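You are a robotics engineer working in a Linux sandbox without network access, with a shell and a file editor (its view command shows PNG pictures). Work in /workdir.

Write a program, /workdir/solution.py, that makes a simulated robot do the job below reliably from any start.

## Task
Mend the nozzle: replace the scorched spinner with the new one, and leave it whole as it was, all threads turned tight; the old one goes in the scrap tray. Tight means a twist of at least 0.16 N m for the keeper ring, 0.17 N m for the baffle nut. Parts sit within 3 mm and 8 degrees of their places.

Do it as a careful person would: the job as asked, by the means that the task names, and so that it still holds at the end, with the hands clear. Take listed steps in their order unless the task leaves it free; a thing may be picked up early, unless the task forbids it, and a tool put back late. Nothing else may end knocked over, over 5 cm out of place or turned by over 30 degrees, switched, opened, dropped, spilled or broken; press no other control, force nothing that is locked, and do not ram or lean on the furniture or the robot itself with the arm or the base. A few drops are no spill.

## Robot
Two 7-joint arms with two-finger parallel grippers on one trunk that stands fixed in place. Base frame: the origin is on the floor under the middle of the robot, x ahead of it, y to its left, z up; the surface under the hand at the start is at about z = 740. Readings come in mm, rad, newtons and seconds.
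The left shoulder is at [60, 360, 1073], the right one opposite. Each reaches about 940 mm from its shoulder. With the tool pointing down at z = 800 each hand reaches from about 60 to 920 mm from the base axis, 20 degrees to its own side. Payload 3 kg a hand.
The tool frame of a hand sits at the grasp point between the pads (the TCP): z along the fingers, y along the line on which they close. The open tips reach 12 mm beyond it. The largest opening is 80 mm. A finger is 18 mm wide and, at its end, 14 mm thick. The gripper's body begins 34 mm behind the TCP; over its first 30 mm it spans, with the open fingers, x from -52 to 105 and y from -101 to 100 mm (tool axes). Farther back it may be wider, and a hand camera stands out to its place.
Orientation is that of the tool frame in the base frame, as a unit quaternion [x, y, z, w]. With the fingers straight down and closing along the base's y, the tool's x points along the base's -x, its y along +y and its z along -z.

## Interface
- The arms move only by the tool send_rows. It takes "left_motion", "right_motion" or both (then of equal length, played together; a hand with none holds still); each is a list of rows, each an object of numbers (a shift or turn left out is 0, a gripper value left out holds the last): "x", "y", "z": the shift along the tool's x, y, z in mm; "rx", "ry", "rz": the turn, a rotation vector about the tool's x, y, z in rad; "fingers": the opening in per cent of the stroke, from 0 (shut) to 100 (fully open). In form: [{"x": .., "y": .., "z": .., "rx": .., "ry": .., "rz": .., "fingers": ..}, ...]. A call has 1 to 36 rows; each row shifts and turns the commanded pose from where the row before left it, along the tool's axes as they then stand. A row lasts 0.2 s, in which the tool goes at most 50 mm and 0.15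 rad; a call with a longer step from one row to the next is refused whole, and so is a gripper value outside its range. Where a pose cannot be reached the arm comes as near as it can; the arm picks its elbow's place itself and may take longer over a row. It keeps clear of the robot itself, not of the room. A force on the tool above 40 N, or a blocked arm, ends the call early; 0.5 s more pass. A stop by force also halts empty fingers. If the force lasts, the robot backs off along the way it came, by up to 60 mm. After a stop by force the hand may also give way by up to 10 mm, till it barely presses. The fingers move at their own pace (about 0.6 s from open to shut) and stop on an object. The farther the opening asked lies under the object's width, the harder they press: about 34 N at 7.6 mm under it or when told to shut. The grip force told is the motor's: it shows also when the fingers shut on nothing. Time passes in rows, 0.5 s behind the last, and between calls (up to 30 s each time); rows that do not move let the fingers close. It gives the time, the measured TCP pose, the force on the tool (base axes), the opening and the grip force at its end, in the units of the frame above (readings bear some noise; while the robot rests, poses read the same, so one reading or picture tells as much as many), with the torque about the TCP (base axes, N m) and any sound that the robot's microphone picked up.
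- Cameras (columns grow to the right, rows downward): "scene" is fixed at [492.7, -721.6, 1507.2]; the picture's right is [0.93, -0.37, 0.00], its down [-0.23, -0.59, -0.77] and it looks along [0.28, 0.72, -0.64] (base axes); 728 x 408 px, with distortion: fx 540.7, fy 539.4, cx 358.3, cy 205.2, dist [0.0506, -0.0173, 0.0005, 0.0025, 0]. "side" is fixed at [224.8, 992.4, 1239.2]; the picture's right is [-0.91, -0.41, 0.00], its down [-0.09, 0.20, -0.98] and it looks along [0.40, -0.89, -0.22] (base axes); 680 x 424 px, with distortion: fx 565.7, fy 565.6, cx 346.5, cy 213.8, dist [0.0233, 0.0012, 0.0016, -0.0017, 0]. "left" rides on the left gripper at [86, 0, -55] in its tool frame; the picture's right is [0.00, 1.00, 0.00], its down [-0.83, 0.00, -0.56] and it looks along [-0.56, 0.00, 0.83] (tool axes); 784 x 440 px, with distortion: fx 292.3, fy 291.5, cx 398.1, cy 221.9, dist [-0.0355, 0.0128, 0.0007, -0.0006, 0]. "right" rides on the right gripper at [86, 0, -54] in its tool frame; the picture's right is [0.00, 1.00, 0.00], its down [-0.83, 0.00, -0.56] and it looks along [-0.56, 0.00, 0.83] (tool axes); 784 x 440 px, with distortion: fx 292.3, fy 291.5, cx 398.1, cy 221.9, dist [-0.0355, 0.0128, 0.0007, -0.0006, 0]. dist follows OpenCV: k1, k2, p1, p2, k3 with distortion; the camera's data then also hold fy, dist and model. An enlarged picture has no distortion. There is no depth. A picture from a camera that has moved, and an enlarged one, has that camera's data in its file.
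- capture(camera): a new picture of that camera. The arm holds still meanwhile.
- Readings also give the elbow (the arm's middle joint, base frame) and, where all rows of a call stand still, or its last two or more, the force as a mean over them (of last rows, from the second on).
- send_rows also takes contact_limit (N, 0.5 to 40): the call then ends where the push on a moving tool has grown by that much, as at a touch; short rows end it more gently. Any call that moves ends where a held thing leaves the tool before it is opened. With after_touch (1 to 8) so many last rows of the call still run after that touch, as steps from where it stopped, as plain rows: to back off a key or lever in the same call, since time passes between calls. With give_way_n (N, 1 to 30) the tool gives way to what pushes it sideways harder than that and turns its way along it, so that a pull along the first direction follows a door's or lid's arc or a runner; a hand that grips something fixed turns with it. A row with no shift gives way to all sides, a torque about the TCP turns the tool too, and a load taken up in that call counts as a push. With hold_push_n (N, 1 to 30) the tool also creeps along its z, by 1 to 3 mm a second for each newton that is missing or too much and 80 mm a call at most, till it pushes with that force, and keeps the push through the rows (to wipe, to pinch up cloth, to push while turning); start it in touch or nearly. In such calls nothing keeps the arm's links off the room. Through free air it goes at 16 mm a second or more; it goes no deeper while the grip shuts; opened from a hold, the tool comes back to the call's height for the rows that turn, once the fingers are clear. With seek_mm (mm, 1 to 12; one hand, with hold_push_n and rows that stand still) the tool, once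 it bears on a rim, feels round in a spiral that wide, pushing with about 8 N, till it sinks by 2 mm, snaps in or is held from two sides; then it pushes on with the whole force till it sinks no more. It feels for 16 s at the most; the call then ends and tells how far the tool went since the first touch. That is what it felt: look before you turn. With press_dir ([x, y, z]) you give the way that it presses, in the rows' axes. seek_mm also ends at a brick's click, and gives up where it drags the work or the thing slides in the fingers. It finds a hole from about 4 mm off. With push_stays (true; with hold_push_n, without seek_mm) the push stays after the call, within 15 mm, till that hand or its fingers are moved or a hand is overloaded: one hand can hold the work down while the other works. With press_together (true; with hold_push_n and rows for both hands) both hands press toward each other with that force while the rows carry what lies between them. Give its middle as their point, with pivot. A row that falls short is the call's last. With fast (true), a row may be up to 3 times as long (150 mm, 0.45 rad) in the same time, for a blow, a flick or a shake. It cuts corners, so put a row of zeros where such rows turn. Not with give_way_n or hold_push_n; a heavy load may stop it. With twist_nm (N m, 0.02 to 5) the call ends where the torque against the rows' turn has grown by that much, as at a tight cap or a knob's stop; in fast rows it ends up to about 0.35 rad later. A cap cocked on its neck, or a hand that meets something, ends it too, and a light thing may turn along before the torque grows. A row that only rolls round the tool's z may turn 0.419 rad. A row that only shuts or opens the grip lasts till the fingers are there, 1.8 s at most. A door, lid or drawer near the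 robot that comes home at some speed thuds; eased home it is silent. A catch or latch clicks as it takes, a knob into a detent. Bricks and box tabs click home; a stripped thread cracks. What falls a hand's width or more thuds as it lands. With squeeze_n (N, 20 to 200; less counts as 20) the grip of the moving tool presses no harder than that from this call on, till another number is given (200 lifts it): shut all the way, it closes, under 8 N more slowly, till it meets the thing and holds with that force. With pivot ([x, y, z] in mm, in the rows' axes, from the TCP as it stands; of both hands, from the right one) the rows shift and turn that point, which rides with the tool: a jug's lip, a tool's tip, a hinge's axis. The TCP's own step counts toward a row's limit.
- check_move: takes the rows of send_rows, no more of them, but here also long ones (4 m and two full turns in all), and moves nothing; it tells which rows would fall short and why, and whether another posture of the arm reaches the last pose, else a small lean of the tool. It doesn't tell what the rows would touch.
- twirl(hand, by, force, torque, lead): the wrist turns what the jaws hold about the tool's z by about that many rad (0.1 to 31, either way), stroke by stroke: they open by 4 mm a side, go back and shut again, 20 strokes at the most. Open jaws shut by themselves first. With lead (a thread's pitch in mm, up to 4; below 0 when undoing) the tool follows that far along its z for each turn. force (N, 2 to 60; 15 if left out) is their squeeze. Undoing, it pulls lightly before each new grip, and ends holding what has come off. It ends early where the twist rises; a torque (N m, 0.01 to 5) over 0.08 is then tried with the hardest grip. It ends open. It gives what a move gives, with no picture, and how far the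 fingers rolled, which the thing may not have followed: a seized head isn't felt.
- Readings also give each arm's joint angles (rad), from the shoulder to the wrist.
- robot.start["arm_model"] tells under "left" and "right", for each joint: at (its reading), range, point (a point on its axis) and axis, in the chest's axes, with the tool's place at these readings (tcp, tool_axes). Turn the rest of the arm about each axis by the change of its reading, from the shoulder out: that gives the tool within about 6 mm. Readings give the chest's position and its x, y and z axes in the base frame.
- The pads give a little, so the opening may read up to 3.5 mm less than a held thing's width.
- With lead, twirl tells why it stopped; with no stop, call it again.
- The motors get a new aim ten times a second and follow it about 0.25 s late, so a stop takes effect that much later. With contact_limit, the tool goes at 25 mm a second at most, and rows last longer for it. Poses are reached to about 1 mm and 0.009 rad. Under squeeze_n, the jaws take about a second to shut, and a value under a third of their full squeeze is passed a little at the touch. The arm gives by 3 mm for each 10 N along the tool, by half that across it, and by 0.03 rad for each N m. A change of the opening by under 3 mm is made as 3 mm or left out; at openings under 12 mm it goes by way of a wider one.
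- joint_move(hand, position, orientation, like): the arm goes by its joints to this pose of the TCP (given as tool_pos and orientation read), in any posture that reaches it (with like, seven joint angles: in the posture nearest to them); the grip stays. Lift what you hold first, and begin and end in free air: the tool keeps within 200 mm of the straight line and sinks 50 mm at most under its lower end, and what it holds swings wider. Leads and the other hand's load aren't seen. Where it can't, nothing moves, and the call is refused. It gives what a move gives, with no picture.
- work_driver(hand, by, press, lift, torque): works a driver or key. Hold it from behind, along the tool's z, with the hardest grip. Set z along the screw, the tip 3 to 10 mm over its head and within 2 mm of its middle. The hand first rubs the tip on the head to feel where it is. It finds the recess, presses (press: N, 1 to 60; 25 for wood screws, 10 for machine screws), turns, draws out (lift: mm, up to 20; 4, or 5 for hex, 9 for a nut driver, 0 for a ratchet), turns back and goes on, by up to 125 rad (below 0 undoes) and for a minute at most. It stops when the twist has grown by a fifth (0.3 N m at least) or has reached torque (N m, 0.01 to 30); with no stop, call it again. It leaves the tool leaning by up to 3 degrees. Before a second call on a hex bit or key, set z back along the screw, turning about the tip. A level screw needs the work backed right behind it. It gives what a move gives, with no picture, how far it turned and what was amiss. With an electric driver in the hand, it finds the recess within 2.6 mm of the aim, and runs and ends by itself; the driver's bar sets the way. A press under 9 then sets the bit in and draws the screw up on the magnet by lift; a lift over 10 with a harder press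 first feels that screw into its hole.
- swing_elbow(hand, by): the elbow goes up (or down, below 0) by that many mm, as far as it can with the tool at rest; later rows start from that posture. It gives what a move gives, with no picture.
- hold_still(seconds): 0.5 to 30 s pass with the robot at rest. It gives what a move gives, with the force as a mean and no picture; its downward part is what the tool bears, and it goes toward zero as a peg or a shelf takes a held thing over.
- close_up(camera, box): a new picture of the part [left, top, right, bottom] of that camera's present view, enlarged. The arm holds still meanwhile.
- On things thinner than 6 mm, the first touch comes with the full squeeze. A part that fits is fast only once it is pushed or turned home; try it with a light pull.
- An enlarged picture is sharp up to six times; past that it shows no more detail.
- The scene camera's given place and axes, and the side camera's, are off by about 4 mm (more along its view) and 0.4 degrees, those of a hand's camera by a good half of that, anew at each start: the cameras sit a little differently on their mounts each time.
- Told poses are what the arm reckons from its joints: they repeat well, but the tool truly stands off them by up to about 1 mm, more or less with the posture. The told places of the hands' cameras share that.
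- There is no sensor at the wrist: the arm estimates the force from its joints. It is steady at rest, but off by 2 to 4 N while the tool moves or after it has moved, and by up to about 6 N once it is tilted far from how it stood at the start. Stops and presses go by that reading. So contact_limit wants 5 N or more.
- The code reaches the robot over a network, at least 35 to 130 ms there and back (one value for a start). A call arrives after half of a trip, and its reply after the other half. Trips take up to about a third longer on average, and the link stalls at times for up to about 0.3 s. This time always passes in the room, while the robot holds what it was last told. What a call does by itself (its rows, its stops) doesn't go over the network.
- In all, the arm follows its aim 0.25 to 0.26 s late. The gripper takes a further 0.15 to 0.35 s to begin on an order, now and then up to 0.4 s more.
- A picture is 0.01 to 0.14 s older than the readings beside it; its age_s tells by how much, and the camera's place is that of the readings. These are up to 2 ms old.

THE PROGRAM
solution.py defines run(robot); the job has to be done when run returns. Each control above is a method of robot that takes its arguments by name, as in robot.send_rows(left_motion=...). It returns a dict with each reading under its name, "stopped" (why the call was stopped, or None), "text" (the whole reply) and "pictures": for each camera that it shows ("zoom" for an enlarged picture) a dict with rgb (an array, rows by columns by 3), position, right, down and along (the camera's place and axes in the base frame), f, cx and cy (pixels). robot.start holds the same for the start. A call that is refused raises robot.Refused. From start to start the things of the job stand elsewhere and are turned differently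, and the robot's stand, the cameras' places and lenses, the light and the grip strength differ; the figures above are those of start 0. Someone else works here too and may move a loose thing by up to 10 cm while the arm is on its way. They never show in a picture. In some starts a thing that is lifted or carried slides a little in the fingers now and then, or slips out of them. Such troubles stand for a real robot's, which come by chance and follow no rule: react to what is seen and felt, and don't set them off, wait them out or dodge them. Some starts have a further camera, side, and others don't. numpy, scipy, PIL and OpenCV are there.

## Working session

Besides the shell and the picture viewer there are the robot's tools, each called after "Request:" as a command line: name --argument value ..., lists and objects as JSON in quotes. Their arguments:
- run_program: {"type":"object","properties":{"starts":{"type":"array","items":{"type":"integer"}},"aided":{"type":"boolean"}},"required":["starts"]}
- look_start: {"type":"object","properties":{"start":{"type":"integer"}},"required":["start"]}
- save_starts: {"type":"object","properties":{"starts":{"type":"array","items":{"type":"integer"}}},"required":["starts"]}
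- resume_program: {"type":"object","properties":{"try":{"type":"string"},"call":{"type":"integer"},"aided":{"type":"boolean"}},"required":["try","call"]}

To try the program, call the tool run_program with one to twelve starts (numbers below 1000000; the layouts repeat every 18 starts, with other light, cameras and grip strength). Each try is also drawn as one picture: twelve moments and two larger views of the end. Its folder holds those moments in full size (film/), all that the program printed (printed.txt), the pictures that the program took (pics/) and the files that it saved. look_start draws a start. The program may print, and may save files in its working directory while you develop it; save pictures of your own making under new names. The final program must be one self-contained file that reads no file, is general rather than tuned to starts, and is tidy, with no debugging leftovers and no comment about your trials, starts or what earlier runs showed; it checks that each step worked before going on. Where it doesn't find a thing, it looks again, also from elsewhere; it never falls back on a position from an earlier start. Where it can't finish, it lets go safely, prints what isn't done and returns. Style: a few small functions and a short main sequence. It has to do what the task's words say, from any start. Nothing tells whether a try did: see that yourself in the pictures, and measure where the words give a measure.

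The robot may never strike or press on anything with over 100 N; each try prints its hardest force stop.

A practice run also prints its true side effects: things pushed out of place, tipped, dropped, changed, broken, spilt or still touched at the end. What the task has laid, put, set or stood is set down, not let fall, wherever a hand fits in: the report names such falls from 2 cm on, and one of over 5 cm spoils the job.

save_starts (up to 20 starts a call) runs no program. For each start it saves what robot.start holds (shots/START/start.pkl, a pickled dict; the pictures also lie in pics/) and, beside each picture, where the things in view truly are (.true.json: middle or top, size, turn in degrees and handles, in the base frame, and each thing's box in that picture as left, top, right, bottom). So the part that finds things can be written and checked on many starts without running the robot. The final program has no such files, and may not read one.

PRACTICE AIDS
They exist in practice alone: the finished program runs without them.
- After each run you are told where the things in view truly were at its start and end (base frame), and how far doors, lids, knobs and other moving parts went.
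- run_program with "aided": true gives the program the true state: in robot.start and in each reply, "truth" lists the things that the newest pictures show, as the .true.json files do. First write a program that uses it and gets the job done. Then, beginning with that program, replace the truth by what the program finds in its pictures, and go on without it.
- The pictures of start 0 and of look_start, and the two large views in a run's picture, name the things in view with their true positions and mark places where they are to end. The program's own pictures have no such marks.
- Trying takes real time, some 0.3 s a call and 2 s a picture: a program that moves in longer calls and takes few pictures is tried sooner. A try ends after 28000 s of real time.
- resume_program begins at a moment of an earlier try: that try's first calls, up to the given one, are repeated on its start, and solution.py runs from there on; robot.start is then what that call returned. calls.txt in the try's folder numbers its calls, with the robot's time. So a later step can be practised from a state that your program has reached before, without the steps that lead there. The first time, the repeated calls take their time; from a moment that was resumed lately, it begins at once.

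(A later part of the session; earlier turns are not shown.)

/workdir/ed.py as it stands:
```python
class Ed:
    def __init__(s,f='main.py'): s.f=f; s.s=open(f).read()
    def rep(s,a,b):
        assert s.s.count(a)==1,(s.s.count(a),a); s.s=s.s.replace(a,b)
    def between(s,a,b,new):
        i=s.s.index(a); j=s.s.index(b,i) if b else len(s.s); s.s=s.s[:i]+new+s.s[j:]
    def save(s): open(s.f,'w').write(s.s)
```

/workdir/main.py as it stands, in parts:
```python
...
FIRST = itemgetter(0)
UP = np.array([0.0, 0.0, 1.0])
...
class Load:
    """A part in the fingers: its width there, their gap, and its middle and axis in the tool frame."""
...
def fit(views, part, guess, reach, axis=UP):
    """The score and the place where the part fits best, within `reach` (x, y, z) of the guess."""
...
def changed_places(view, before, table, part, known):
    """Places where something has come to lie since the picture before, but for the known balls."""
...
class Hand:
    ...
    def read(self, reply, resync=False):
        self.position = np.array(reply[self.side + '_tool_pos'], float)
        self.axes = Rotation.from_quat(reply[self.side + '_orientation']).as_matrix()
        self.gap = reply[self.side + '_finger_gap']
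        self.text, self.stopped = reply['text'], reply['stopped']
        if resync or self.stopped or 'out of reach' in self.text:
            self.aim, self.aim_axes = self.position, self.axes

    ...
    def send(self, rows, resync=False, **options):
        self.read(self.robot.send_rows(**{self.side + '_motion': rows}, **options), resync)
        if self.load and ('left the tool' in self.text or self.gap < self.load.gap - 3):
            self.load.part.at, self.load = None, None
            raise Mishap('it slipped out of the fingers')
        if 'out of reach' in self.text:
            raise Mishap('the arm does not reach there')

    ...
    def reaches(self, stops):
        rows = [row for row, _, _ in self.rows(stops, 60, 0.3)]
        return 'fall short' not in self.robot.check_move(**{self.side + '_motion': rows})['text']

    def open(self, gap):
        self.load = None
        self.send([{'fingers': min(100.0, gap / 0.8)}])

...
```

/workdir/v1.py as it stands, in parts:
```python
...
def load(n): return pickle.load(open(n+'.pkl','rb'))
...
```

```bash
cd /workdir; cut -c1-230 runs/031_start120/log.txt | head -70
```

```text
find_nozzle baffle nut #0
 search rubber bumper #0
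    #1 2s send_ left_=7 [400.4, 469.9, 1090.3] yaw -0.00 lean -0.00 F [-0.1, -0.1, 1.5] gap 79.9 
    #2 3s send_ right=3 [559.7, -129.8, 1079.8] yaw -0.00 lean 0.15 F [-1.5, -1.4, 1.7] gap 79.9 
  FIT1 search rubber bumper [659.   -42.85 860.  ] score 0.74 d_guess [-3.   -0.85  4.  ] err [-1.   -2.85  4.  ] tilt 0 yaw -20.0
  FIT2 search rubber bumper [638.  72. 854.] score 0.23 d_guess [  4. -14.  -2.] err [-22. 112.  -2.] tilt 0 yaw -20.0
    #6 6s send_ right=6 [519.5, 89.6, 1079.9] yaw -0.00 lean 0.15 F [-0.7, -1.3, 0.7] gap 79.9 
  FIT3 search rubber bumper [658.8  -43.3  859.95] score 0.55 d_guess [-3.2   2.7   3.95] err [-1.2  -3.3   3.95] tilt 0 yaw -20.0
  FIT4 search rubber bumper [598.75  15.4  852.1 ] score 0.31 d_guess [ 4.75 -2.6  -3.9 ] err [-61.25  55.4   -3.9 ] tilt 0 yaw -20.0
    #10 10s send_ right=12 [600.6, -379.8, 1078.2] yaw -0.00 lean 0.15 F [-0.3, 1.5, 0.7] gap 79.9 
  FIT5 search rubber bumper [659.15 -43.6  860.  ] score 0.56 d_guess [-2.85 -5.6   4.  ] err [-0.85 -3.6   4.  ] tilt 0 yaw -20.0
  FIT6 search rubber bumper [896.1   44.45 856.15] score 0.19 d_guess [2.1  2.45 0.15] err [236.1   84.45   0.15] tilt 0 yaw -20.0
    #14 12s send_ right=7 [700.4, -150.3, 1079.1] yaw -0.00 lean 0.15 F [-2.1, -1.7, 0.3] gap 79.9 
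  FIT7 search rubber bumper [658.6  -42.25 860.  ] score 0.87 d_guess [-1.4  -0.25  4.  ] err [-1.4  -2.25  4.  ] tilt 0 yaw -20.0
  FIT8 search rubber bumper [686.95  74.9  859.95] score 0.22 d_guess [-3.05 -3.1   3.95] err [ 26.95 114.9    3.95] tilt 0 yaw -20.0
    #18 15s send_ right=4 [657.9, -42.4, 988.9] yaw -0.00 lean -0.00 F [-0.4, -1.3, 0.3] gap 79.9 
    #21 16s send_ right=2 [659.1, -41.9, 951.5] yaw 0.00 lean 0.00 F [-0.5, -0.2, 0.6] gap 79.9 
  FIT9 find_nozzle rubber bumper [657.15 -42.4  860.3 ] score 0.67 d_guess [-1.45 -0.15  0.3 ] err [-2.85 -2.4   4.3 ] tilt 0 yaw -20.0
    #24 18s send_ right=1 [659.0, -41.7, 951.2] yaw 0.00 lean -0.00 F [-0.3, -0.1, 0.8] gap 0.0 
    #25 21s send_ right=13 conta=6 [658.2, -41.6, 937.2] yaw 0.00 lean -0.00 F [-1.8, 0.0, 1.3] gap 0.0 >> stopped in row 13 (right hand): touch
    #26 24s send_ right=12 [656.9, -42.4, 985.4] yaw 1.57 lean -0.00 F [0.5, -0.4, -1.9] gap 0.0 
    #27 25s send_ right=1 [656.9, -42.4, 985.2] yaw 1.57 lean -0.00 F [0.6, -0.3, -1.9] gap 45.0 
    #29 28s send_ right=12 conta=10 [656.5, -42.6, 927.4] yaw 1.57 lean 0.00 F [-0.6, -0.6, 1.5] gap 45.0 
    #30 30s send_ right=1 squee=200 [660.0, -43.0, 927.9] yaw 1.57 lean -0.00 F [7.7, 2.6, 0.1] gap 23.8 
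    #31 32s send_ right=1 [660.1, -43.0, 928.0] yaw 1.57 lean -0.00 F [-1.4, 1.0, 0.1] gap 44.6 
    #32 32s send_ right=1 [656.6, -42.6, 952.8] yaw 1.57 lean -0.00 F [-0.9, -0.1, -2.3] gap 44.6 
    #33 35s send_ right=12 [659.9, -41.8, 984.9] yaw 0.00 lean -0.00 F [-0.2, 0.1, -0.6] gap 44.6 
    #34 36s send_ right=1 [660.4, -42.3, 984.7] yaw 0.01 lean -0.00 F [-0.8, 0.5, -0.5] gap 44.6 
    #36 39s send_ right=12 conta=10 [660.1, -42.1, 928.9] yaw 0.01 lean -0.00 F [-0.7, 0.0, 1.4] gap 44.6 
    #37 40s send_ right=1 squee=200 [660.2, -40.2, 928.9] yaw 0.01 lean -0.00 F [1.0, 3.5, 0.1] gap 23.8 
    #38 41s send_ right=1 [660.2, -42.2, 928.9] yaw 0.01 lean -0.00 F [-0.8, -0.1, -0.3] gap 44.6 
    #39 42s send_ right=1 [660.3, -42.6, 953.2] yaw 0.01 lean -0.00 F [0.0, -0.1, -1.4] gap 44.6 
 NOZZLE [660.  -40.2 740.2] handle 250.00000000000003 shift [-2.85  2.2   4.1 ] tray (array([730.62, 223.81, 744.  ]), np.float64(1.804539512247143))
take_stock new spinner #39
    #40 44s send_ right=5 [559.8, -130.3, 1079.9] yaw -0.00 lean 0.15 F [0.7, 0.3, 0.9] gap 44.6 
    #41 45s send_ right=1 [560.0, -130.3, 1079.8] yaw -0.00 lean 0.15 F [0.6, 0.3, 1.4] gap 79.6 
    #43 47s send_ right=6 [521.0, 90.0, 1080.4] yaw -0.00 lean 0.15 F [-0.1, -0.5, 0.5] gap 79.6 
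    #45 50s send_ right=12 [599.0, -380.5, 1079.0] yaw 0.00 lean 0.16 F [0.2, 0.5, 0.5] gap 79.6 
    #47 52s send_ right=7 [700.9, -150.2, 1080.2] yaw -0.00 lean 0.15 F [-1.4, -1.1, 1.3] gap 79.6 
    #49 54s send_ right=8 [400.0, -129.3, 1079.2] yaw -0.01 lean 0.14 F [0.6, 0.1, 2.3] gap 79.6 
 search new spinner #50
    #51 56s send_ right=5 [561.0, -129.6, 1079.7] yaw -0.00 lean 0.15 F [-2.1, -0.5, -0.6] gap 79.6 
  FIT10 search new spinner [518.85  82.15 740.2 ] score 1.04 d_guess [0.85 0.15 0.  ] err [ 1.85 -0.85  0.2 ] tilt 0 yaw 5.0
      alt [-0. -0. -1.] [518.25  78.7  740.2 ] score 0.59 err [ 1.25 -4.3   0.2 ]
  COLOUR new spinner [ 0.32  0.13 -0.07] brown 0.25
  FIT11 search new spinner [771.75  14.35 740.2 ] score 0.33 d_guess [-4.25 -1.65  0.  ] err [254.75 -68.65   0.2 ] tilt 0 yaw 5.0
  COLOUR new spinner [-0.51 -0.94 -1.25] brown 1.68
take_off rubber bumper #54
    #55 58s send_ right=5 [659.7, -40.2, 965.1] yaw -0.00 lean 0.00 F [-1.0, -1.2, -0.1] gap 79.6 
  FIT12 inspect rubber bumper [659.9  -40.2  855.95] score 0.74 d_guess [ -0.1    0.   -16.05] err [-0.1  -0.2  -0.05] tilt 0 yaw -20.0
 grasp rubber bumper #57
    #58 59s send_ right=1 [659.5, -40.1, 964.2] yaw -0.00 lean 0.00 F [-0.1, -0.8, 0.3] gap 73.4 
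    #59 60s send_ right=1 [659.7, -39.7, 951.6] yaw -0.00 lean 0.00 F [0.7, -1.2, 1.0] gap 73.4 
    #60 63s send_ right=14 conta=8 [659.5, -39.8, 896.7] yaw -0.00 lean 0.00 F [0.0, -0.7, 0.8] gap 73.4 
    #61 65s send_ right=1 squee=200 [659.6, -40.3, 896.8] yaw -0.00 lean 0.00 F [-0.1, -0.8, 0.5] gap 58.3 
 lift rubber bumper #61
    #62 69s send_ right=18 conta=30 [659.9, -40.4, 983.1] yaw -0.00 lean 0.00 F [-0.2, -0.9, -2.6] gap 58.3 >> heard: pop
 park #62
 choose rubber bumper #62
  plan (array([469.67, -44.23, 781.05]), np.float64(0.5999999999999985), 0.0)
    #64 72s send_ right=5 [470.4, -44.4, 983.7] yaw 0.60 lean -0.00 F [-1.5, -0.7, -0.3] gap 58.3 
    #65 80s send_ right=36 conta=10 [471.0, -44.6, 804.8] yaw 0.60 lean -0.00 F [-0.7, 0.4, 1.1] gap 58.3 
    #66 82s send_ right=2 conta=10 [470.4, -44.0, 796.3] yaw 0.60 lean 0.00 F [-1.1, -0.8, 3.4] gap 32.0 
rubber bumper: it slipped out of the fingers
 empty_hands #66
    #67 85s send_ right=1 [469.7, -44.8, 795.7] yaw 0.60 lean 0.00 F [-0.2, 0.3, 0.5] gap 40.0 
    #68 87s send_ right=8 [469.5, -44.4, 950.9] yaw 0.60 lean 0.00 F [-0.7, -0.4, -1.8] gap 39.2 
take_off rubber bumper #68
 search rubber bumper #68
    #69 88s send_ right=6 [559.8, -130.0, 1079.3] yaw -0.00 lean 0.15 F [-0.8, 0.0, -0.9] gap 39.2 
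```

```bash
cd /workdir; grep -n -B14 -A6 "does not reach" runs/031_start114/log.txt | cut -c1-260; echo ------; grep -n -B22 -A8 "fingers closed" runs/031_start112/log.txt | cut -c1-260
```

```text
180- grasp scorched spinner #155
181-    #156 515s send_ right=1 [759.9, -90.7, 951.4] yaw 0.00 lean 0.00 F [1.6, 2.0, -0.4] gap 62.1 
182-    #157 516s send_ right=1 conta=10 [760.3, -89.3, 949.2] yaw 0.00 lean 0.01 F [0.7, 0.7, 0.6] gap 62.1 
183-    #158 520s send_ right=14 conta=8 [760.9, -90.1, 894.5] yaw 0.00 lean 0.01 F [1.2, 1.9, 0.0] gap 62.1 
184-    #159 521s send_ right=1 squee=200 [761.1, -90.0, 895.0] yaw 0.00 lean -0.00 F [2.3, 1.1, -1.0] gap 46.1 
185- lift scorched spinner #159
186-    #160 525s send_ right=16 conta=30 [760.3, -90.3, 969.4] yaw 0.00 lean -0.00 F [0.4, 2.7, -0.8] gap 45.8 
187-    #161 526s send_ right=5 [672.7, 17.7, 970.7] yaw 0.55 lean -0.00 F [2.4, -0.4, -1.1] gap 45.8 
188- choose scorched spinner #162
189-  plan (array([748.36,  67.3 , 761.18]), np.float64(2.549999999999997), 0.1)
190-    #164 531s send_ right=16 [743.5, 71.0, 969.6] yaw 2.54 lean 0.10 F [-0.6, 1.8, -0.1] gap 45.8 
191-    #165 539s send_ right=36 conta=10 [746.0, 69.9, 790.3] yaw 2.55 lean 0.10 F [0.7, 1.5, 0.2] gap 45.8 
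192-    #166 540s send_ right=3 conta=10 [746.5, 68.3, 775.8] yaw 2.55 lean 0.10 F [1.2, 1.6, -0.6] gap 45.8 
193-    #167 542s send_ right=13 conta=6 [745.5, 67.3, 762.5] yaw 2.56 lean 0.10 F [1.0, 0.1, -0.9] gap 45.8 >> right hand out of reach, approached as far as the arm can: row 8 (row 8: the arm is stretched; short by 3.0 mm and 0.0 rad)
194:scorched spinner: the arm does not reach there
195- empty_hands #167
196- park #167
197- choose scorched spinner #167
198-  plan (array([466.45, -67.22, 755.  ]), np.float64(1.0499999999999983), 0.0)
199-    #169 545s send_ right=11 [741.6, 70.2, 970.3] yaw 2.56 lean 0.10 F [2.5, 1.6, -2.9] gap 45.8 
200-    #170 548s send_ right=12 [465.3, -66.0, 970.6] yaw 1.04 lean 0.00 F [2.4, 1.1, -0.2] gap 46.1 
------
250-    #211 570s send_ right=3 [659.0, -138.7, 949.9] yaw -0.00 lean -0.00 F [2.2, -0.1, 0.6] gap 45.9 
251-    #212 575s send_ right=28 conta=6 [659.4, -139.0, 916.4] yaw -0.00 lean -0.00 F [2.4, -0.3, -0.2] gap 45.9 >> stopped in row 21 (right hand): touch
252-    #213 579s send_ right=3 hold_=8 seek_=5 [660.4, -138.7, 895.4] yaw -0.00 lean 0.00 F [1.5, -0.3, -0.3] gap 45.9 >> the right tool went since the first touch: [1.1, 0.0, -21.0] / stopped in row 3 (right hand): it sank and bears again, or is held from tw
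253-    #214 580s send_ right=1 [660.4, -138.7, 895.3] yaw -0.00 lean 0.00 F [1.5, -0.2, -0.6] gap 58.1 
254-put_on new spinner #214
255-    #215 582s send_ right=3 [660.2, -139.6, 951.7] yaw -0.00 lean 0.00 F [1.3, 0.2, -0.8] gap 58.1 
256-  FIT18 inspect new spinner [ 660.3  -138.65  880.2 ] score 0.72 d_guess [ 0.4   0.55 -8.8 ] err [0.3  0.35 0.2 ] tilt 0 yaw 91.0
257-put_on keeper ring #217
258- choose keeper ring #217
259-  plan (array([491.12, -50.04, 761.8 ]), np.float64(0.5999999999999985), 0.0)
260- choose keeper ring #218
261-  plan (array([491.12, -50.04, 761.8 ]), np.float64(0.5999999999999985), 0.0)
262-    #220 584s send_ right=5 [490.8, -51.1, 952.0] yaw 0.61 lean -0.00 F [2.3, -0.2, -0.6] gap 58.1 
263-    #221 591s send_ right=29 conta=10 [491.9, -50.2, 818.4] yaw 0.60 lean -0.00 F [2.3, -1.0, 0.9] gap 58.1 
264-  FIT19 inspect keeper ring [491.12 -50.19 740.8 ] score 0.96 d_guess [ 0.   -0.15  0.  ] err [0.12 0.81 0.3 ] tilt 0 yaw -165.0
265-      alt [-0. -0. -1.] [491.52 -49.89 740.8 ] score 0.61 err [0.52 1.11 0.3 ]
266- grasp keeper ring #223
267- choose keeper ring #223
268-  plan (array([491.12, -50.19, 761.8 ]), np.float64(0.5999999999999985), 0.0)
269-    #225 592s send_ right=1 [491.9, -50.2, 818.5] yaw 0.60 lean -0.00 F [2.2, -1.1, 0.9] gap 53.1 
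270-    #226 596s send_ right=14 conta=8 [491.4, -50.3, 762.1] yaw 0.59 lean -0.00 F [1.2, -1.0, 0.3] gap 53.1 
271-    #227 597s send_ right=1 squee=200 [491.3, -50.3, 762.1] yaw 0.60 lean -0.00 F [1.2, -1.1, 0.4] gap 0.0 
272:keeper ring: the fingers closed to 0.0 mm, not on the part
273- empty_hands #227
274-    #228 598s send_ right=1 [491.3, -50.3, 762.1] yaw 0.60 lean -0.00 F [1.2, -1.0, 0.4] gap 20.1 
275-    #229 601s send_ right=10 [490.9, -50.4, 952.7] yaw 0.60 lean -0.00 F [1.5, -0.5, -0.7] gap 20.1 
276-put_on keeper ring #229
277- choose keeper ring #229
278-  plan (array([491.12, -50.19, 761.8 ]), np.float64(1.0499999999999983), 0.0)
279- choose keeper ring #230
280-  plan (array([491.12, -50.19, 761.8 ]), np.float64(1.0499999999999983), 0.0)
```

```bash
cd /workdir; sed -n 280,320p runs/031_start112/log.txt | cut -c1-200; ls runs/031_start120 | head -8;  ls runs/031_start120/film; sed -n 70,110p runs/031_start120/log.txt | cut -c1-200; tail -20 runs/031_start120/log.txt | cut -c1-200
```

```text
  plan (array([491.12, -50.19, 761.8 ]), np.float64(1.0499999999999983), 0.0)
    #232 603s send_ right=4 [491.1, -50.5, 952.9] yaw 1.05 lean 0.00 F [1.3, -1.1, -1.2] gap 20.1 
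    #233 610s send_ right=29 conta=10 [491.9, -50.1, 815.6] yaw 1.05 lean 0.00 F [1.9, -0.8, 0.1] gap 20.1 
  FIT20 inspect keeper ring [484.82 -37.29 740.8 ] score 0.11 d_guess [-6.3 12.9  0. ] err [ -4.18 -62.29   0.3 ] tilt 0 yaw -164.0
 search keeper ring #235
    #236 612s send_ right=8 [491.1, -50.4, 952.6] yaw 1.05 lean -0.00 F [2.2, -1.2, -0.1] gap 20.1 
    #237 614s send_ right=9 [560.0, -129.2, 1080.4] yaw -0.00 lean 0.15 F [1.8, 0.3, -0.3] gap 20.1 
    #238 616s send_ right=1 [559.8, -129.6, 1080.5] yaw 0.00 lean 0.15 F [1.8, -0.2, 0.2] gap 79.5 
  FIT21 search keeper ring [488.4   25.25 740.8 ] score 0.95 d_guess [0.4  1.25 0.  ] err [-0.6   0.25  0.3 ] tilt 0 yaw -164.0
      alt [-0. -0. -1.] [488.55  25.55 740.8 ] score 0.61 err [-0.45  0.55  0.3 ]
  FIT22 search keeper ring [488.6   25.15 740.8 ] score 0.95 d_guess [ 0.6  -0.85  0.  ] err [-0.4   0.15  0.3 ] tilt 0 yaw -164.0
      alt [-0. -0. -1.] [488.6   25.55 740.8 ] score 0.62 err [-0.4   0.55  0.3 ]
  FIT23 search keeper ring [962.3   72.85 740.8 ] score 0.15 d_guess [ 12.3  -13.15   0.  ] err [473.3   47.85   0.3 ] tilt 0 yaw -164.0
      alt [ 0.41 -0.91  0.  ] [957.75  91.75 740.8 ] score 0.46 err [468.75  66.75  11.8 ]
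      alt [-0.41  0.91  0.  ] [957.75  91.75 740.8 ] score 0.46 err [468.75  66.75  11.8 ]
  FIT24 search keeper ring [890.1   50.45 740.8 ] score 0.17 d_guess [  4.1  -13.55   0.  ] err [401.1   25.45   0.3 ] tilt 0 yaw -164.0
 choose keeper ring #243
  plan (array([488.6 ,  25.15, 761.8 ]), np.float64(1.0499999999999983), 0.0)
 choose keeper ring #244
  plan (array([488.6 ,  25.15, 761.8 ]), np.float64(1.0499999999999983), 0.0)
    #246 622s send_ right=9 [487.5, 24.6, 952.8] yaw 1.06 lean 0.00 F [0.2, -1.0, -1.0] gap 79.5 
    #247 628s send_ right=29 conta=10 [487.8, 24.9, 815.3] yaw 1.05 lean 0.00 F [1.5, -1.0, 0.1] gap 79.5 
  FIT25 inspect keeper ring [488.75  26.   740.8 ] score 0.99 d_guess [0.15 0.85 0.  ] err [-0.25  1.    0.3 ] tilt 0 yaw -164.0
      alt [-0. -0. -1.] [489.    26.55 740.8 ] score 0.63 err [0.   1.55 0.3 ]
 grasp keeper ring #249
 choose keeper ring #249
  plan (array([488.75,  26.  , 761.8 ]), np.float64(1.0499999999999983), 0.0)
    #251 630s send_ right=1 [487.9, 24.8, 815.3] yaw 1.05 lean 0.00 F [1.5, -1.1, 0.2] gap 52.5 
    #252 633s send_ right=14 conta=8 [489.2, 25.8, 760.6] yaw 1.05 lean 0.00 F [2.3, -0.6, -0.2] gap 52.5 
    #253 635s send_ right=1 squee=200 [489.2, 25.6, 760.2] yaw 1.05 lean -0.00 F [2.2, -0.9, -0.5] gap 37.6 
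 lift keeper ring #253
    #254 636s send_ right=2 [488.7, 25.5, 780.7] yaw 1.05 lean 0.00 F [1.9, -0.9, -1.4] gap 37.6 
 insert keeper ring #254
    #255 638s send_ right=10 [489.0, 25.4, 972.1] yaw 1.05 lean -0.00 F [2.1, -0.9, -0.7] gap 37.6 
    #256 641s send_ right=8 [659.1, -139.9, 971.3] yaw -0.00 lean 0.00 F [2.7, -1.0, -0.8] gap 37.6 
    #257 642s send_ right=3 conta=10 [659.1, -140.0, 964.6] yaw -0.00 lean 0.00 F [3.4, -0.9, -1.0] gap 37.6 
  FIT26 insert keeper ring [ 659.52 -139.75  943.75] score 0.77 d_guess [ 0.3   0.25 -1.45] err [ 1.52  0.25 -0.75] tilt 0 yaw 136.0
    #260 643s send_ right=3 [658.9, -139.3, 955.0] yaw -0.00 lean 0.00 F [2.7, -0.3, -1.1] gap 37.6 
    #261 648s send_ right=21 conta=6 [660.7, -139.3, 914.5] yaw -0.00 lean -0.00 F [6.1, 0.9, -0.4] gap 37.6 >> stopped in row 21 (right hand): touch
    #262 650s send_ right=1 [660.7, -139.3, 914.4] yaw -0.00 lean -0.00 F [1.9, -0.6, -0.7] gap 49.5 
put_on keeper ring #262
calls.txt
film
film.png
fit001.pkl
fit002.pkl
fit003.pkl
fit004.pkl
fit005.pkl
00_0s.png
01_24s.png
02_47s.png
03_69s.png
04_99s.png
05_131s.png
06_159s.png
07_204s.png
08_263s.png
09_331s.png
10_413s.png
11_502s.png
    #69 88s send_ right=6 [559.8, -130.0, 1079.3] yaw -0.00 lean 0.15 F [-0.8, 0.0, -0.9] gap 39.2 
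    #70 90s send_ right=1 [560.0, -129.9, 1079.0] yaw -0.00 lean 0.15 F [-0.7, 0.0, -0.3] gap 79.6 >> heard: thud, thud
  FIT13 search rubber bumper [755.4    7.45 740.2 ] score 0.26 d_guess [-0.6   3.45  0.  ] err [643.4  125.45   0.2 ] tilt 0 yaw -13.0
      alt [-0. -0. -1.] [743.75   0.   740.2 ] score 0.43 err [631.75 118.     0.2 ]
    #73 92s send_ right=6 [520.5, 89.5, 1079.2] yaw 0.00 lean 0.15 F [-0.4, -1.6, 1.4] gap 79.6 
  FIT14 search rubber bumper [ 768.85 -112.    740.2 ] score 0.21 d_guess [-5.15 -6.    0.  ] err [656.85   6.     0.2 ] tilt 0 yaw -13.0
    #76 96s send_ right=12 [601.1, -380.2, 1079.3] yaw 0.00 lean 0.15 F [-0.3, 1.0, 1.1] gap 79.6 
  FIT15 search rubber bumper [734.7  131.85 740.2 ] score 0.23 d_guess [0.7  1.85 0.  ] err [622.7  249.85   0.2 ] tilt 0 yaw -13.0
    #79 99s send_ right=7 [700.4, -149.0, 1079.8] yaw -0.00 lean 0.14 F [-0.6, -1.5, 0.1] gap 79.6 
  FIT16 search rubber bumper [678.85   9.15 740.2 ] score 0.30 d_guess [0.85 1.15 0.  ] err [566.85 127.15   0.2 ] tilt 0 yaw -13.0
      alt [-0. -0. -1.] [677.4    8.85 740.2 ] score 0.44 err [565.4  126.85   0.2 ]
    #82 102s send_ right=8 [399.7, -130.0, 1079.6] yaw 0.00 lean 0.14 F [0.0, -1.0, 0.7] gap 79.6 
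  FIT17 search rubber bumper [494.6   50.65 740.2 ] score 0.17 d_guess [-1.4  -5.35  0.  ] err [382.6  168.65   0.2 ] tilt 0 yaw -13.0
 look_round rubber bumper #84
    #85 105s send_ right=9 [659.5, -39.8, 989.6] yaw 1.00 lean 0.01 F [-1.0, -0.3, -0.2] gap 79.6 
    #88 107s send_ right=8 [660.4, -40.3, 988.8] yaw -0.00 lean 0.01 F [-1.0, -0.2, -0.1] gap 79.6 
    #91 109s send_ right=8 [660.2, -40.9, 990.1] yaw -1.00 lean -0.00 F [-0.2, -0.1, -0.1] gap 79.6 
  FIT18 look_round rubber bumper [663.37 -40.96 854.2 ] score 0.18 d_guess [ 2.   -0.15  0.  ] err [551.37  77.04 119.33] tilt 0 yaw -13.0
 search rubber bumper #93
    #94 117s send_ right=9 [560.2, -129.7, 1080.6] yaw 0.00 lean 0.14 F [0.6, 0.0, -0.1] gap 79.6 
  FIT19 search rubber bumper [754.2    6.65 740.2 ] score 0.29 d_guess [-1.8   2.65  0.  ] err [642.2  124.65   0.2 ] tilt 0 yaw -13.0
      alt [-0. -0. -1.] [742.85  -0.4  740.2 ] score 0.44 err [630.85 117.6    0.2 ]
    #97 119s send_ right=6 [519.6, 89.8, 1079.9] yaw -0.00 lean 0.16 F [-1.2, -1.3, -0.1] gap 79.6 
  FIT20 search rubber bumper [667.4  -5.6 740.2] score 0.23 d_guess [  1.4 -11.6   0. ] err [555.4 112.4   0.2] tilt 0 yaw -13.0
  FIT21 search rubber bumper [682.15 -11.6  740.2 ] score 0.22 d_guess [-5.85 -7.6   0.  ] err [570.15 106.4    0.2 ] tilt 0 yaw -13.0
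    #101 123s send_ right=12 [599.6, -380.8, 1078.4] yaw -0.00 lean 0.16 F [-0.1, 1.4, 1.1] gap 79.6 
  FIT22 search rubber bumper [735.4  132.25 740.2 ] score 0.24 d_guess [1.4  2.25 0.  ] err [623.4  250.25   0.2 ] tilt 0 yaw -13.0
    #104 125s send_ right=7 [700.0, -150.2, 1080.2] yaw -0.00 lean 0.14 F [-1.5, -2.5, 0.1] gap 79.6 
  FIT23 search rubber bumper [677.6  10.  740.2] score 0.30 d_guess [-0.4  0.   0. ] err [565.6 128.    0.2] tilt 0 yaw -13.0
      alt [-0. -0. -1.] [677.4    9.85 740.2 ] score 0.44 err [565.4  127.85   0.2 ]
    #107 128s send_ right=8 [399.4, -129.9, 1080.1] yaw 0.00 lean 0.15 F [0.0, -0.5, 0.1] gap 79.6 
  FIT24 search rubber bumper [495.   50.4 740.2] score 0.19 d_guess [-1.  -5.6  0. ] err [384.  168.4   0.2] tilt 0 yaw -13.0
 look_round rubber bumper #109
    #110 131s send_ right=9 [660.0, -40.9, 990.6] yaw 1.00 lean 0.00 F [-0.7, -0.2, 0.2] gap 79.6 
    #113 133s send_ right=8 [660.2, -41.3, 990.1] yaw -0.01 lean -0.00 F [-0.8, -0.2, -0.5] gap 79.6 
    #116 135s send_ right=8 [659.4, -40.6, 990.0] yaw -1.00 lean 0.00 F [-0.9, -0.9, 0.3] gap 79.6 
  FIT25 look_round rubber bumper [656.08 -41.08 860.7 ] score 0.15 d_guess [-1.1   0.15  2.  ] err [545.08  76.92 127.79] tilt 0 yaw -13.0
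 search rubber bumper #118
    #119 142s send_ right=9 [560.8, -130.3, 1080.2] yaw 0.01 lean 0.15 F [0.1, 1.0, 0.1] gap 79.6 
  FIT26 search rubber bumper [755.2   4.6 740.2] score 0.29 d_guess [-0.8  0.6  0. ] err [643.2 122.6   0.2] tilt 0 yaw -13.0
      alt [-0. -0. -1.] [743.15   0.25 740.2 ] score 0.42 err [631.15 118.25   0.2 ]
  FIT109 search rubber bumper [777.   -10.55 740.2 ] score 0.23 d_guess [13.    3.45  0.  ] err [665.   108.45   0.2 ] tilt 0 yaw -13.0
 look_round rubber bumper #428
    #429 488s send_ right=9 [659.3, -39.2, 992.1] yaw 1.01 lean -0.00 F [0.4, -0.1, -0.9] gap 79.6 
    #432 491s send_ right=8 [660.4, -40.6, 989.7] yaw 0.00 lean -0.00 F [-0.3, -0.1, 1.9] gap 79.6 
    #435 493s send_ right=8 [660.0, -39.3, 989.7] yaw -1.01 lean 0.00 F [-0.6, 0.8, 0.0] gap 79.6 
  FIT110 look_round rubber bumper [655.71 -41.44 853.1 ] score 0.16 d_guess [ 0.2  -1.55 -1.1 ] err [543.71  77.56 121.88] tilt 0 yaw -13.0
rubber bumper: it is nowhere to be seen
 empty_hands #437
    #438 502s send_ right=13 [400.2, -470.5, 1089.8] yaw 0.00 lean -0.00 F [-0.1, 1.4, -0.9] gap 79.6 
Not done: take off - rubber bumper
Not done: take off - baffle nut
Not done: take off - baffle disc
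Not done: take off - keeper ring
Not done: scrap - scorched spinner
Not done: put on - new spinner
Not done: put on - keeper ring
Not done: put on - baffle disc
Not done: put on - baffle nut
Not done: put on - rubber bumper
END sim 502 s, real 511 s, cpu 118
```

```bash
cd /workdir; for f in runs/*/log.txt runs/*/printed.txt; do grep -H -B1 "slipped out" $f | grep -v "slipped out" | grep "#" | sed -e 's/runs\///' -e 's/\/[a-z]*.txt-//' -e 's/F \[[^]]*\]//' | cut -c1-210; done | sort -u | tail -60
```

```text
018_start2    #111 424s send_ right=36 conta=10 [660.6, -357.2, 923.5] yaw 0.01 lean 0.00  gap 27.1 >> heard: thud / stopped in row 9 (right hand): the held thing left the tool; the commanded pose is now the me
018_start2    #40 54s send_ right=36 conta=10 [537.8, 6.3, 955.1] yaw 0.60 lean 0.00  gap 31.4 >> heard: thud / stopped in row 7 (right hand): the held thing left the tool; the commanded pose is now the measure
018_start3    #64 273s send_ right=36 conta=10 [712.1, -324.0, 862.2] yaw 0.45 lean -0.00  gap 7.6 >> heard: thud / stopped in row 20 (right hand): the held thing left the tool; the commanded pose is now the me
018_start5    #40 59s send_ right=36 conta=10 [596.8, -291.8, 876.3] yaw 0.15 lean -0.01  gap 34.0 >> heard: thud / stopped in row 22 (right hand): the held thing left the tool; the commanded pose is now the me
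021_start5    #296 1018s send_ right=11 [512.5, -156.9, 935.0] yaw 0.45 lean -0.00  gap 0.0 >> heard: thud / stopped in row 8 (right hand): the held thing left the tool; the commanded pose is now the measured o
027_start103    #203 595s send_ right=5 [617.6, -106.9, 972.3] yaw 0.04 lean 0.01  gap 0.0 >> heard: thud / stopped in row 4 (right hand): the held thing left the tool; the commanded pose is now the measured on
027_start103    #69 272s send_ right=36 conta=10 [513.8, 31.9, 933.2] yaw 0.76 lean 0.00  gap 7.2 >> heard: thud / stopped in row 6 (right hand): the held thing left the tool; the commanded pose is now the meas
027_start107    #112 438s send_ right=11 conta=30 [760.2, -40.2, 972.9] yaw -2.27 lean -0.00  gap 21.1 >> stopped in row 11 (right hand): the held thing left the tool; the commanded pose is now the measured one
027_start107    #89 311s send_ right=36 conta=10 [585.7, -111.3, 905.1] yaw 0.30 lean -0.00  gap 23.7 >> heard: thud / stopped in row 13 (right hand): the held thing left the tool; the commanded pose is now the
027_start108    #77 294s send_ right=28 [651.8, -345.0, 961.9] yaw -0.00 lean 0.00  gap 12.2 >> heard: thud / stopped in row 28 (right hand): the held thing left the tool; the commanded pose is now the measured
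027_start108    #97 325s send_ right=36 conta=10 [591.0, -103.5, 886.4] yaw 0.30 lean -0.00  gap 0.0 >> heard: thud / stopped in row 17 (right hand): the held thing left the tool; the commanded pose is now the 
027_start109    #69 284s send_ right=36 conta=10 [661.6, -263.9, 884.8] yaw 0.15 lean 0.01  gap 13.6 >> heard: thud / stopped in row 16 (right hand): the held thing left the tool; the commanded pose is now the 
027_start111    #267 784s send_ right=10 [569.8, -122.0, 885.9] yaw 0.45 lean -0.00  gap 0.0 >> stopped in row 6 (right hand): the held thing left the tool; the commanded pose is now the measured one
028_start5    #141 346s send_ right=5 [605.6, -279.5, 966.9] yaw 0.14 lean -0.00  gap 0.0 >> heard: thud / stopped in row 5 (right hand): the held thing left the tool; the commanded pose is now the measured one
029_start12    #659 1473s send_ right=23 [542.7, 48.9, 963.7] yaw 0.52 lean -0.32  gap 0.0 >> heard: thud / stops so far: 1 / stopped in row 3 (right hand): the held thing left the tool; the commanded pose is n
029_start8    #227 580s send_ left_=11 [443.6, 22.4, 941.9] yaw -0.75 lean -0.00  gap 0.0 >> heard: thud / stopped in row 10 (left hand): the held thing left the tool; the commanded pose is now the measured one
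029_start8RESULT off r ring r14 -> [190. -98.   8.] 0 #188
031_start117    #125 456s send_ right=11 conta=30 [659.5, -189.6, 973.0] yaw -2.08 lean 0.00  gap 8.4 >> stopped in row 11 (right hand): the held thing left the tool; the commanded pose is now the measured one
031_start119    #180 574s send_ left_=11 [532.0, 37.5, 969.7] yaw -0.60 lean -0.00  gap 0.0 >> heard: thud / stopped in row 11 (left hand): the held thing left the tool; the commanded pose is now the measured o
031_start120    #66 82s send_ right=2 conta=10 [470.4, -44.0, 796.3] yaw 0.60 lean 0.00  gap 32.0 
```

View /workdir/runs/031_start120/film.png

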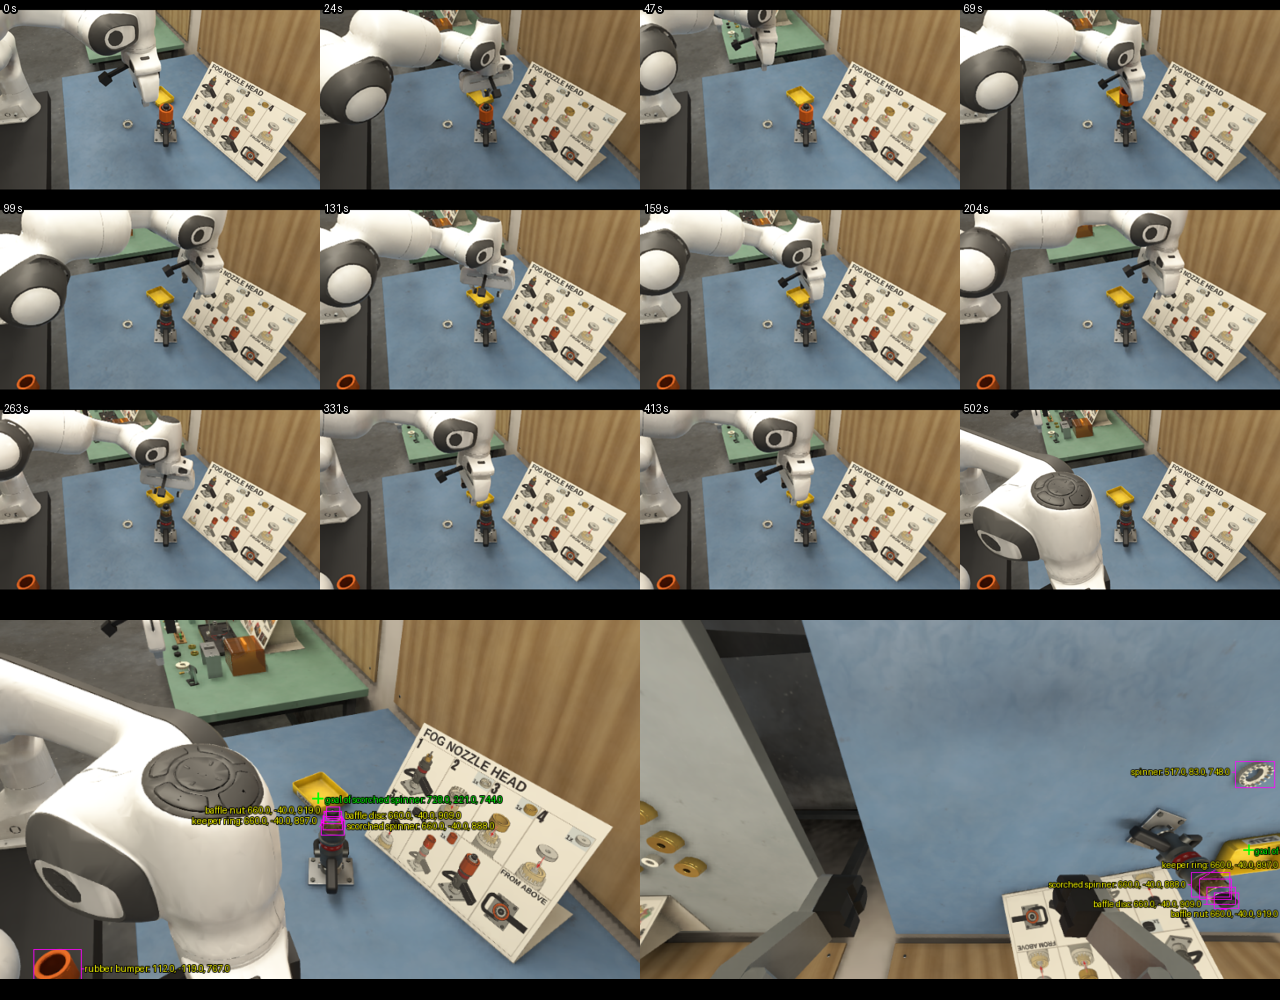

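```bash
cd /workdir; cp main.py main_v3.py; cat > e40.py <<'EOF'
from ed import Ed
e=Ed()
e.rep('''    """A part in the fingers: its width there, their gap, and its middle and axis in the tool frame."""
    part: Part
    width: float
    gap: float
''','''    """A part in the fingers: its width there, and its middle and axis in the tool frame."""
    part: Part
    width: float
''')
e.rep('''        self.load = None
        self.read(robot.start, resync=True)
''','''        self.load = None
        self.read(robot.start, resync=True)
        self.opening = self.gap    # the last one asked for
''')
e.rep("or self.gap < self.load.gap - 3):","or self.gap < 2):")
e.rep('''        self.load = None
        self.send([{'fingers': min(100.0, gap / 0.8)}])''','''        self.load, self.opening = None, gap
        self.send([{'fingers': min(100.0, gap / 0.8)}])''')
e.rep("Load(part, width, hand.gap, middle, axis), []","Load(part, width, middle, axis), []")
e.rep("hand.load = replace(load, gap=hand.gap)","hand.load = load")
e.rep("hand.open(max(hand.gap + 6, 20))","hand.open(hand.opening)")
e.rep('''    for _, (pose, corner, (top, yaw, lean)) in sorted(rated, key=FIRST)[:80]:
        laden = top + (0 if hand.load else part.width / 2 + 5) * UP
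        if hand.reaches([*start, (laden, yaw, lean), corner, pose]):
            return pose
''','''    higher, lower = (0, 10) if hand.load else (part.width / 2 + 5, 0)
    for _, ((tcp, yaw, lean), corner, (top, _, _)) in sorted(rated, key=FIRST)[:80]:
        if hand.reaches([*start, (top + higher * UP, yaw, lean), corner, (tcp - lower * UP, yaw, lean)]):
            return tcp, yaw, lean
''')
e.save()
EOF
python3 e40.py; awk 'length>108 {print FILENAME": "FNR": "length}' main.py; grep -n "\.gap" main.py; python3 -m pyflakes main.py 2>&1 | head
```

```text
main.py: 29: 113
main.py: 209: 112
main.py: 633: 109
316:        self.opening = self.gap    # the last one asked for
321:        self.gap = reply[self.side + '_finger_gap']
347:        if self.load and ('left the tool' in self.text or self.gap < 2):
387:        if not width - give < self.gap < width + 2:
388:            raise Mishap(f'the fingers closed to {self.gap} mm, not on the part')
586:        if hand.gap < 78:
876:    hand.open(hand.gap + 12)
python3.13: No module named pyflakes
```

```bash
cd /workdir; cat > e41.py <<'EOF'
from ed import Ed
e=Ed()
e.rep("LEANS = (-0.45, -0.35, -0.2, 0.0, 0.1, 0.2, 0.35, 0.5, 0.7, 0.95)    # as far as the hand can lean near the bench",
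      "LEANS = (-0.45, -0.35, -0.2, 0.0, 0.1, 0.2, 0.35, 0.5, 0.7, 0.95)    # of the hand, near the bench")
e.rep('''    poses = [(*fit(views, part, guess, reach, axis), axis) for _, guess, axis in sorted(poses, key=FIRST)[-40:]]
    return max(poses, key=FIRST)
''','''    likely = sorted(poses, key=FIRST)[-40:]
    return max(((*fit(views, part, guess, reach, axis), axis) for _, guess, axis in likely), key=FIRST)
''')
e.rep('''        head = [(bench.foot + up * UP, 42) for up in (125, 165)]
        yield from ((place, True) for place in changed_places(wide, before, bench.table, part, known + head))
''','''        known += [(bench.foot + up * UP, 42) for up in (125, 165)]
        yield from ((place, True) for place in changed_places(wide, before, bench.table, part, known))
''')
e.save()
EOF
python3 e41.py; python3 -c "import main"; cat main.py debug.py > solution.py
```

```text
(no output)
```

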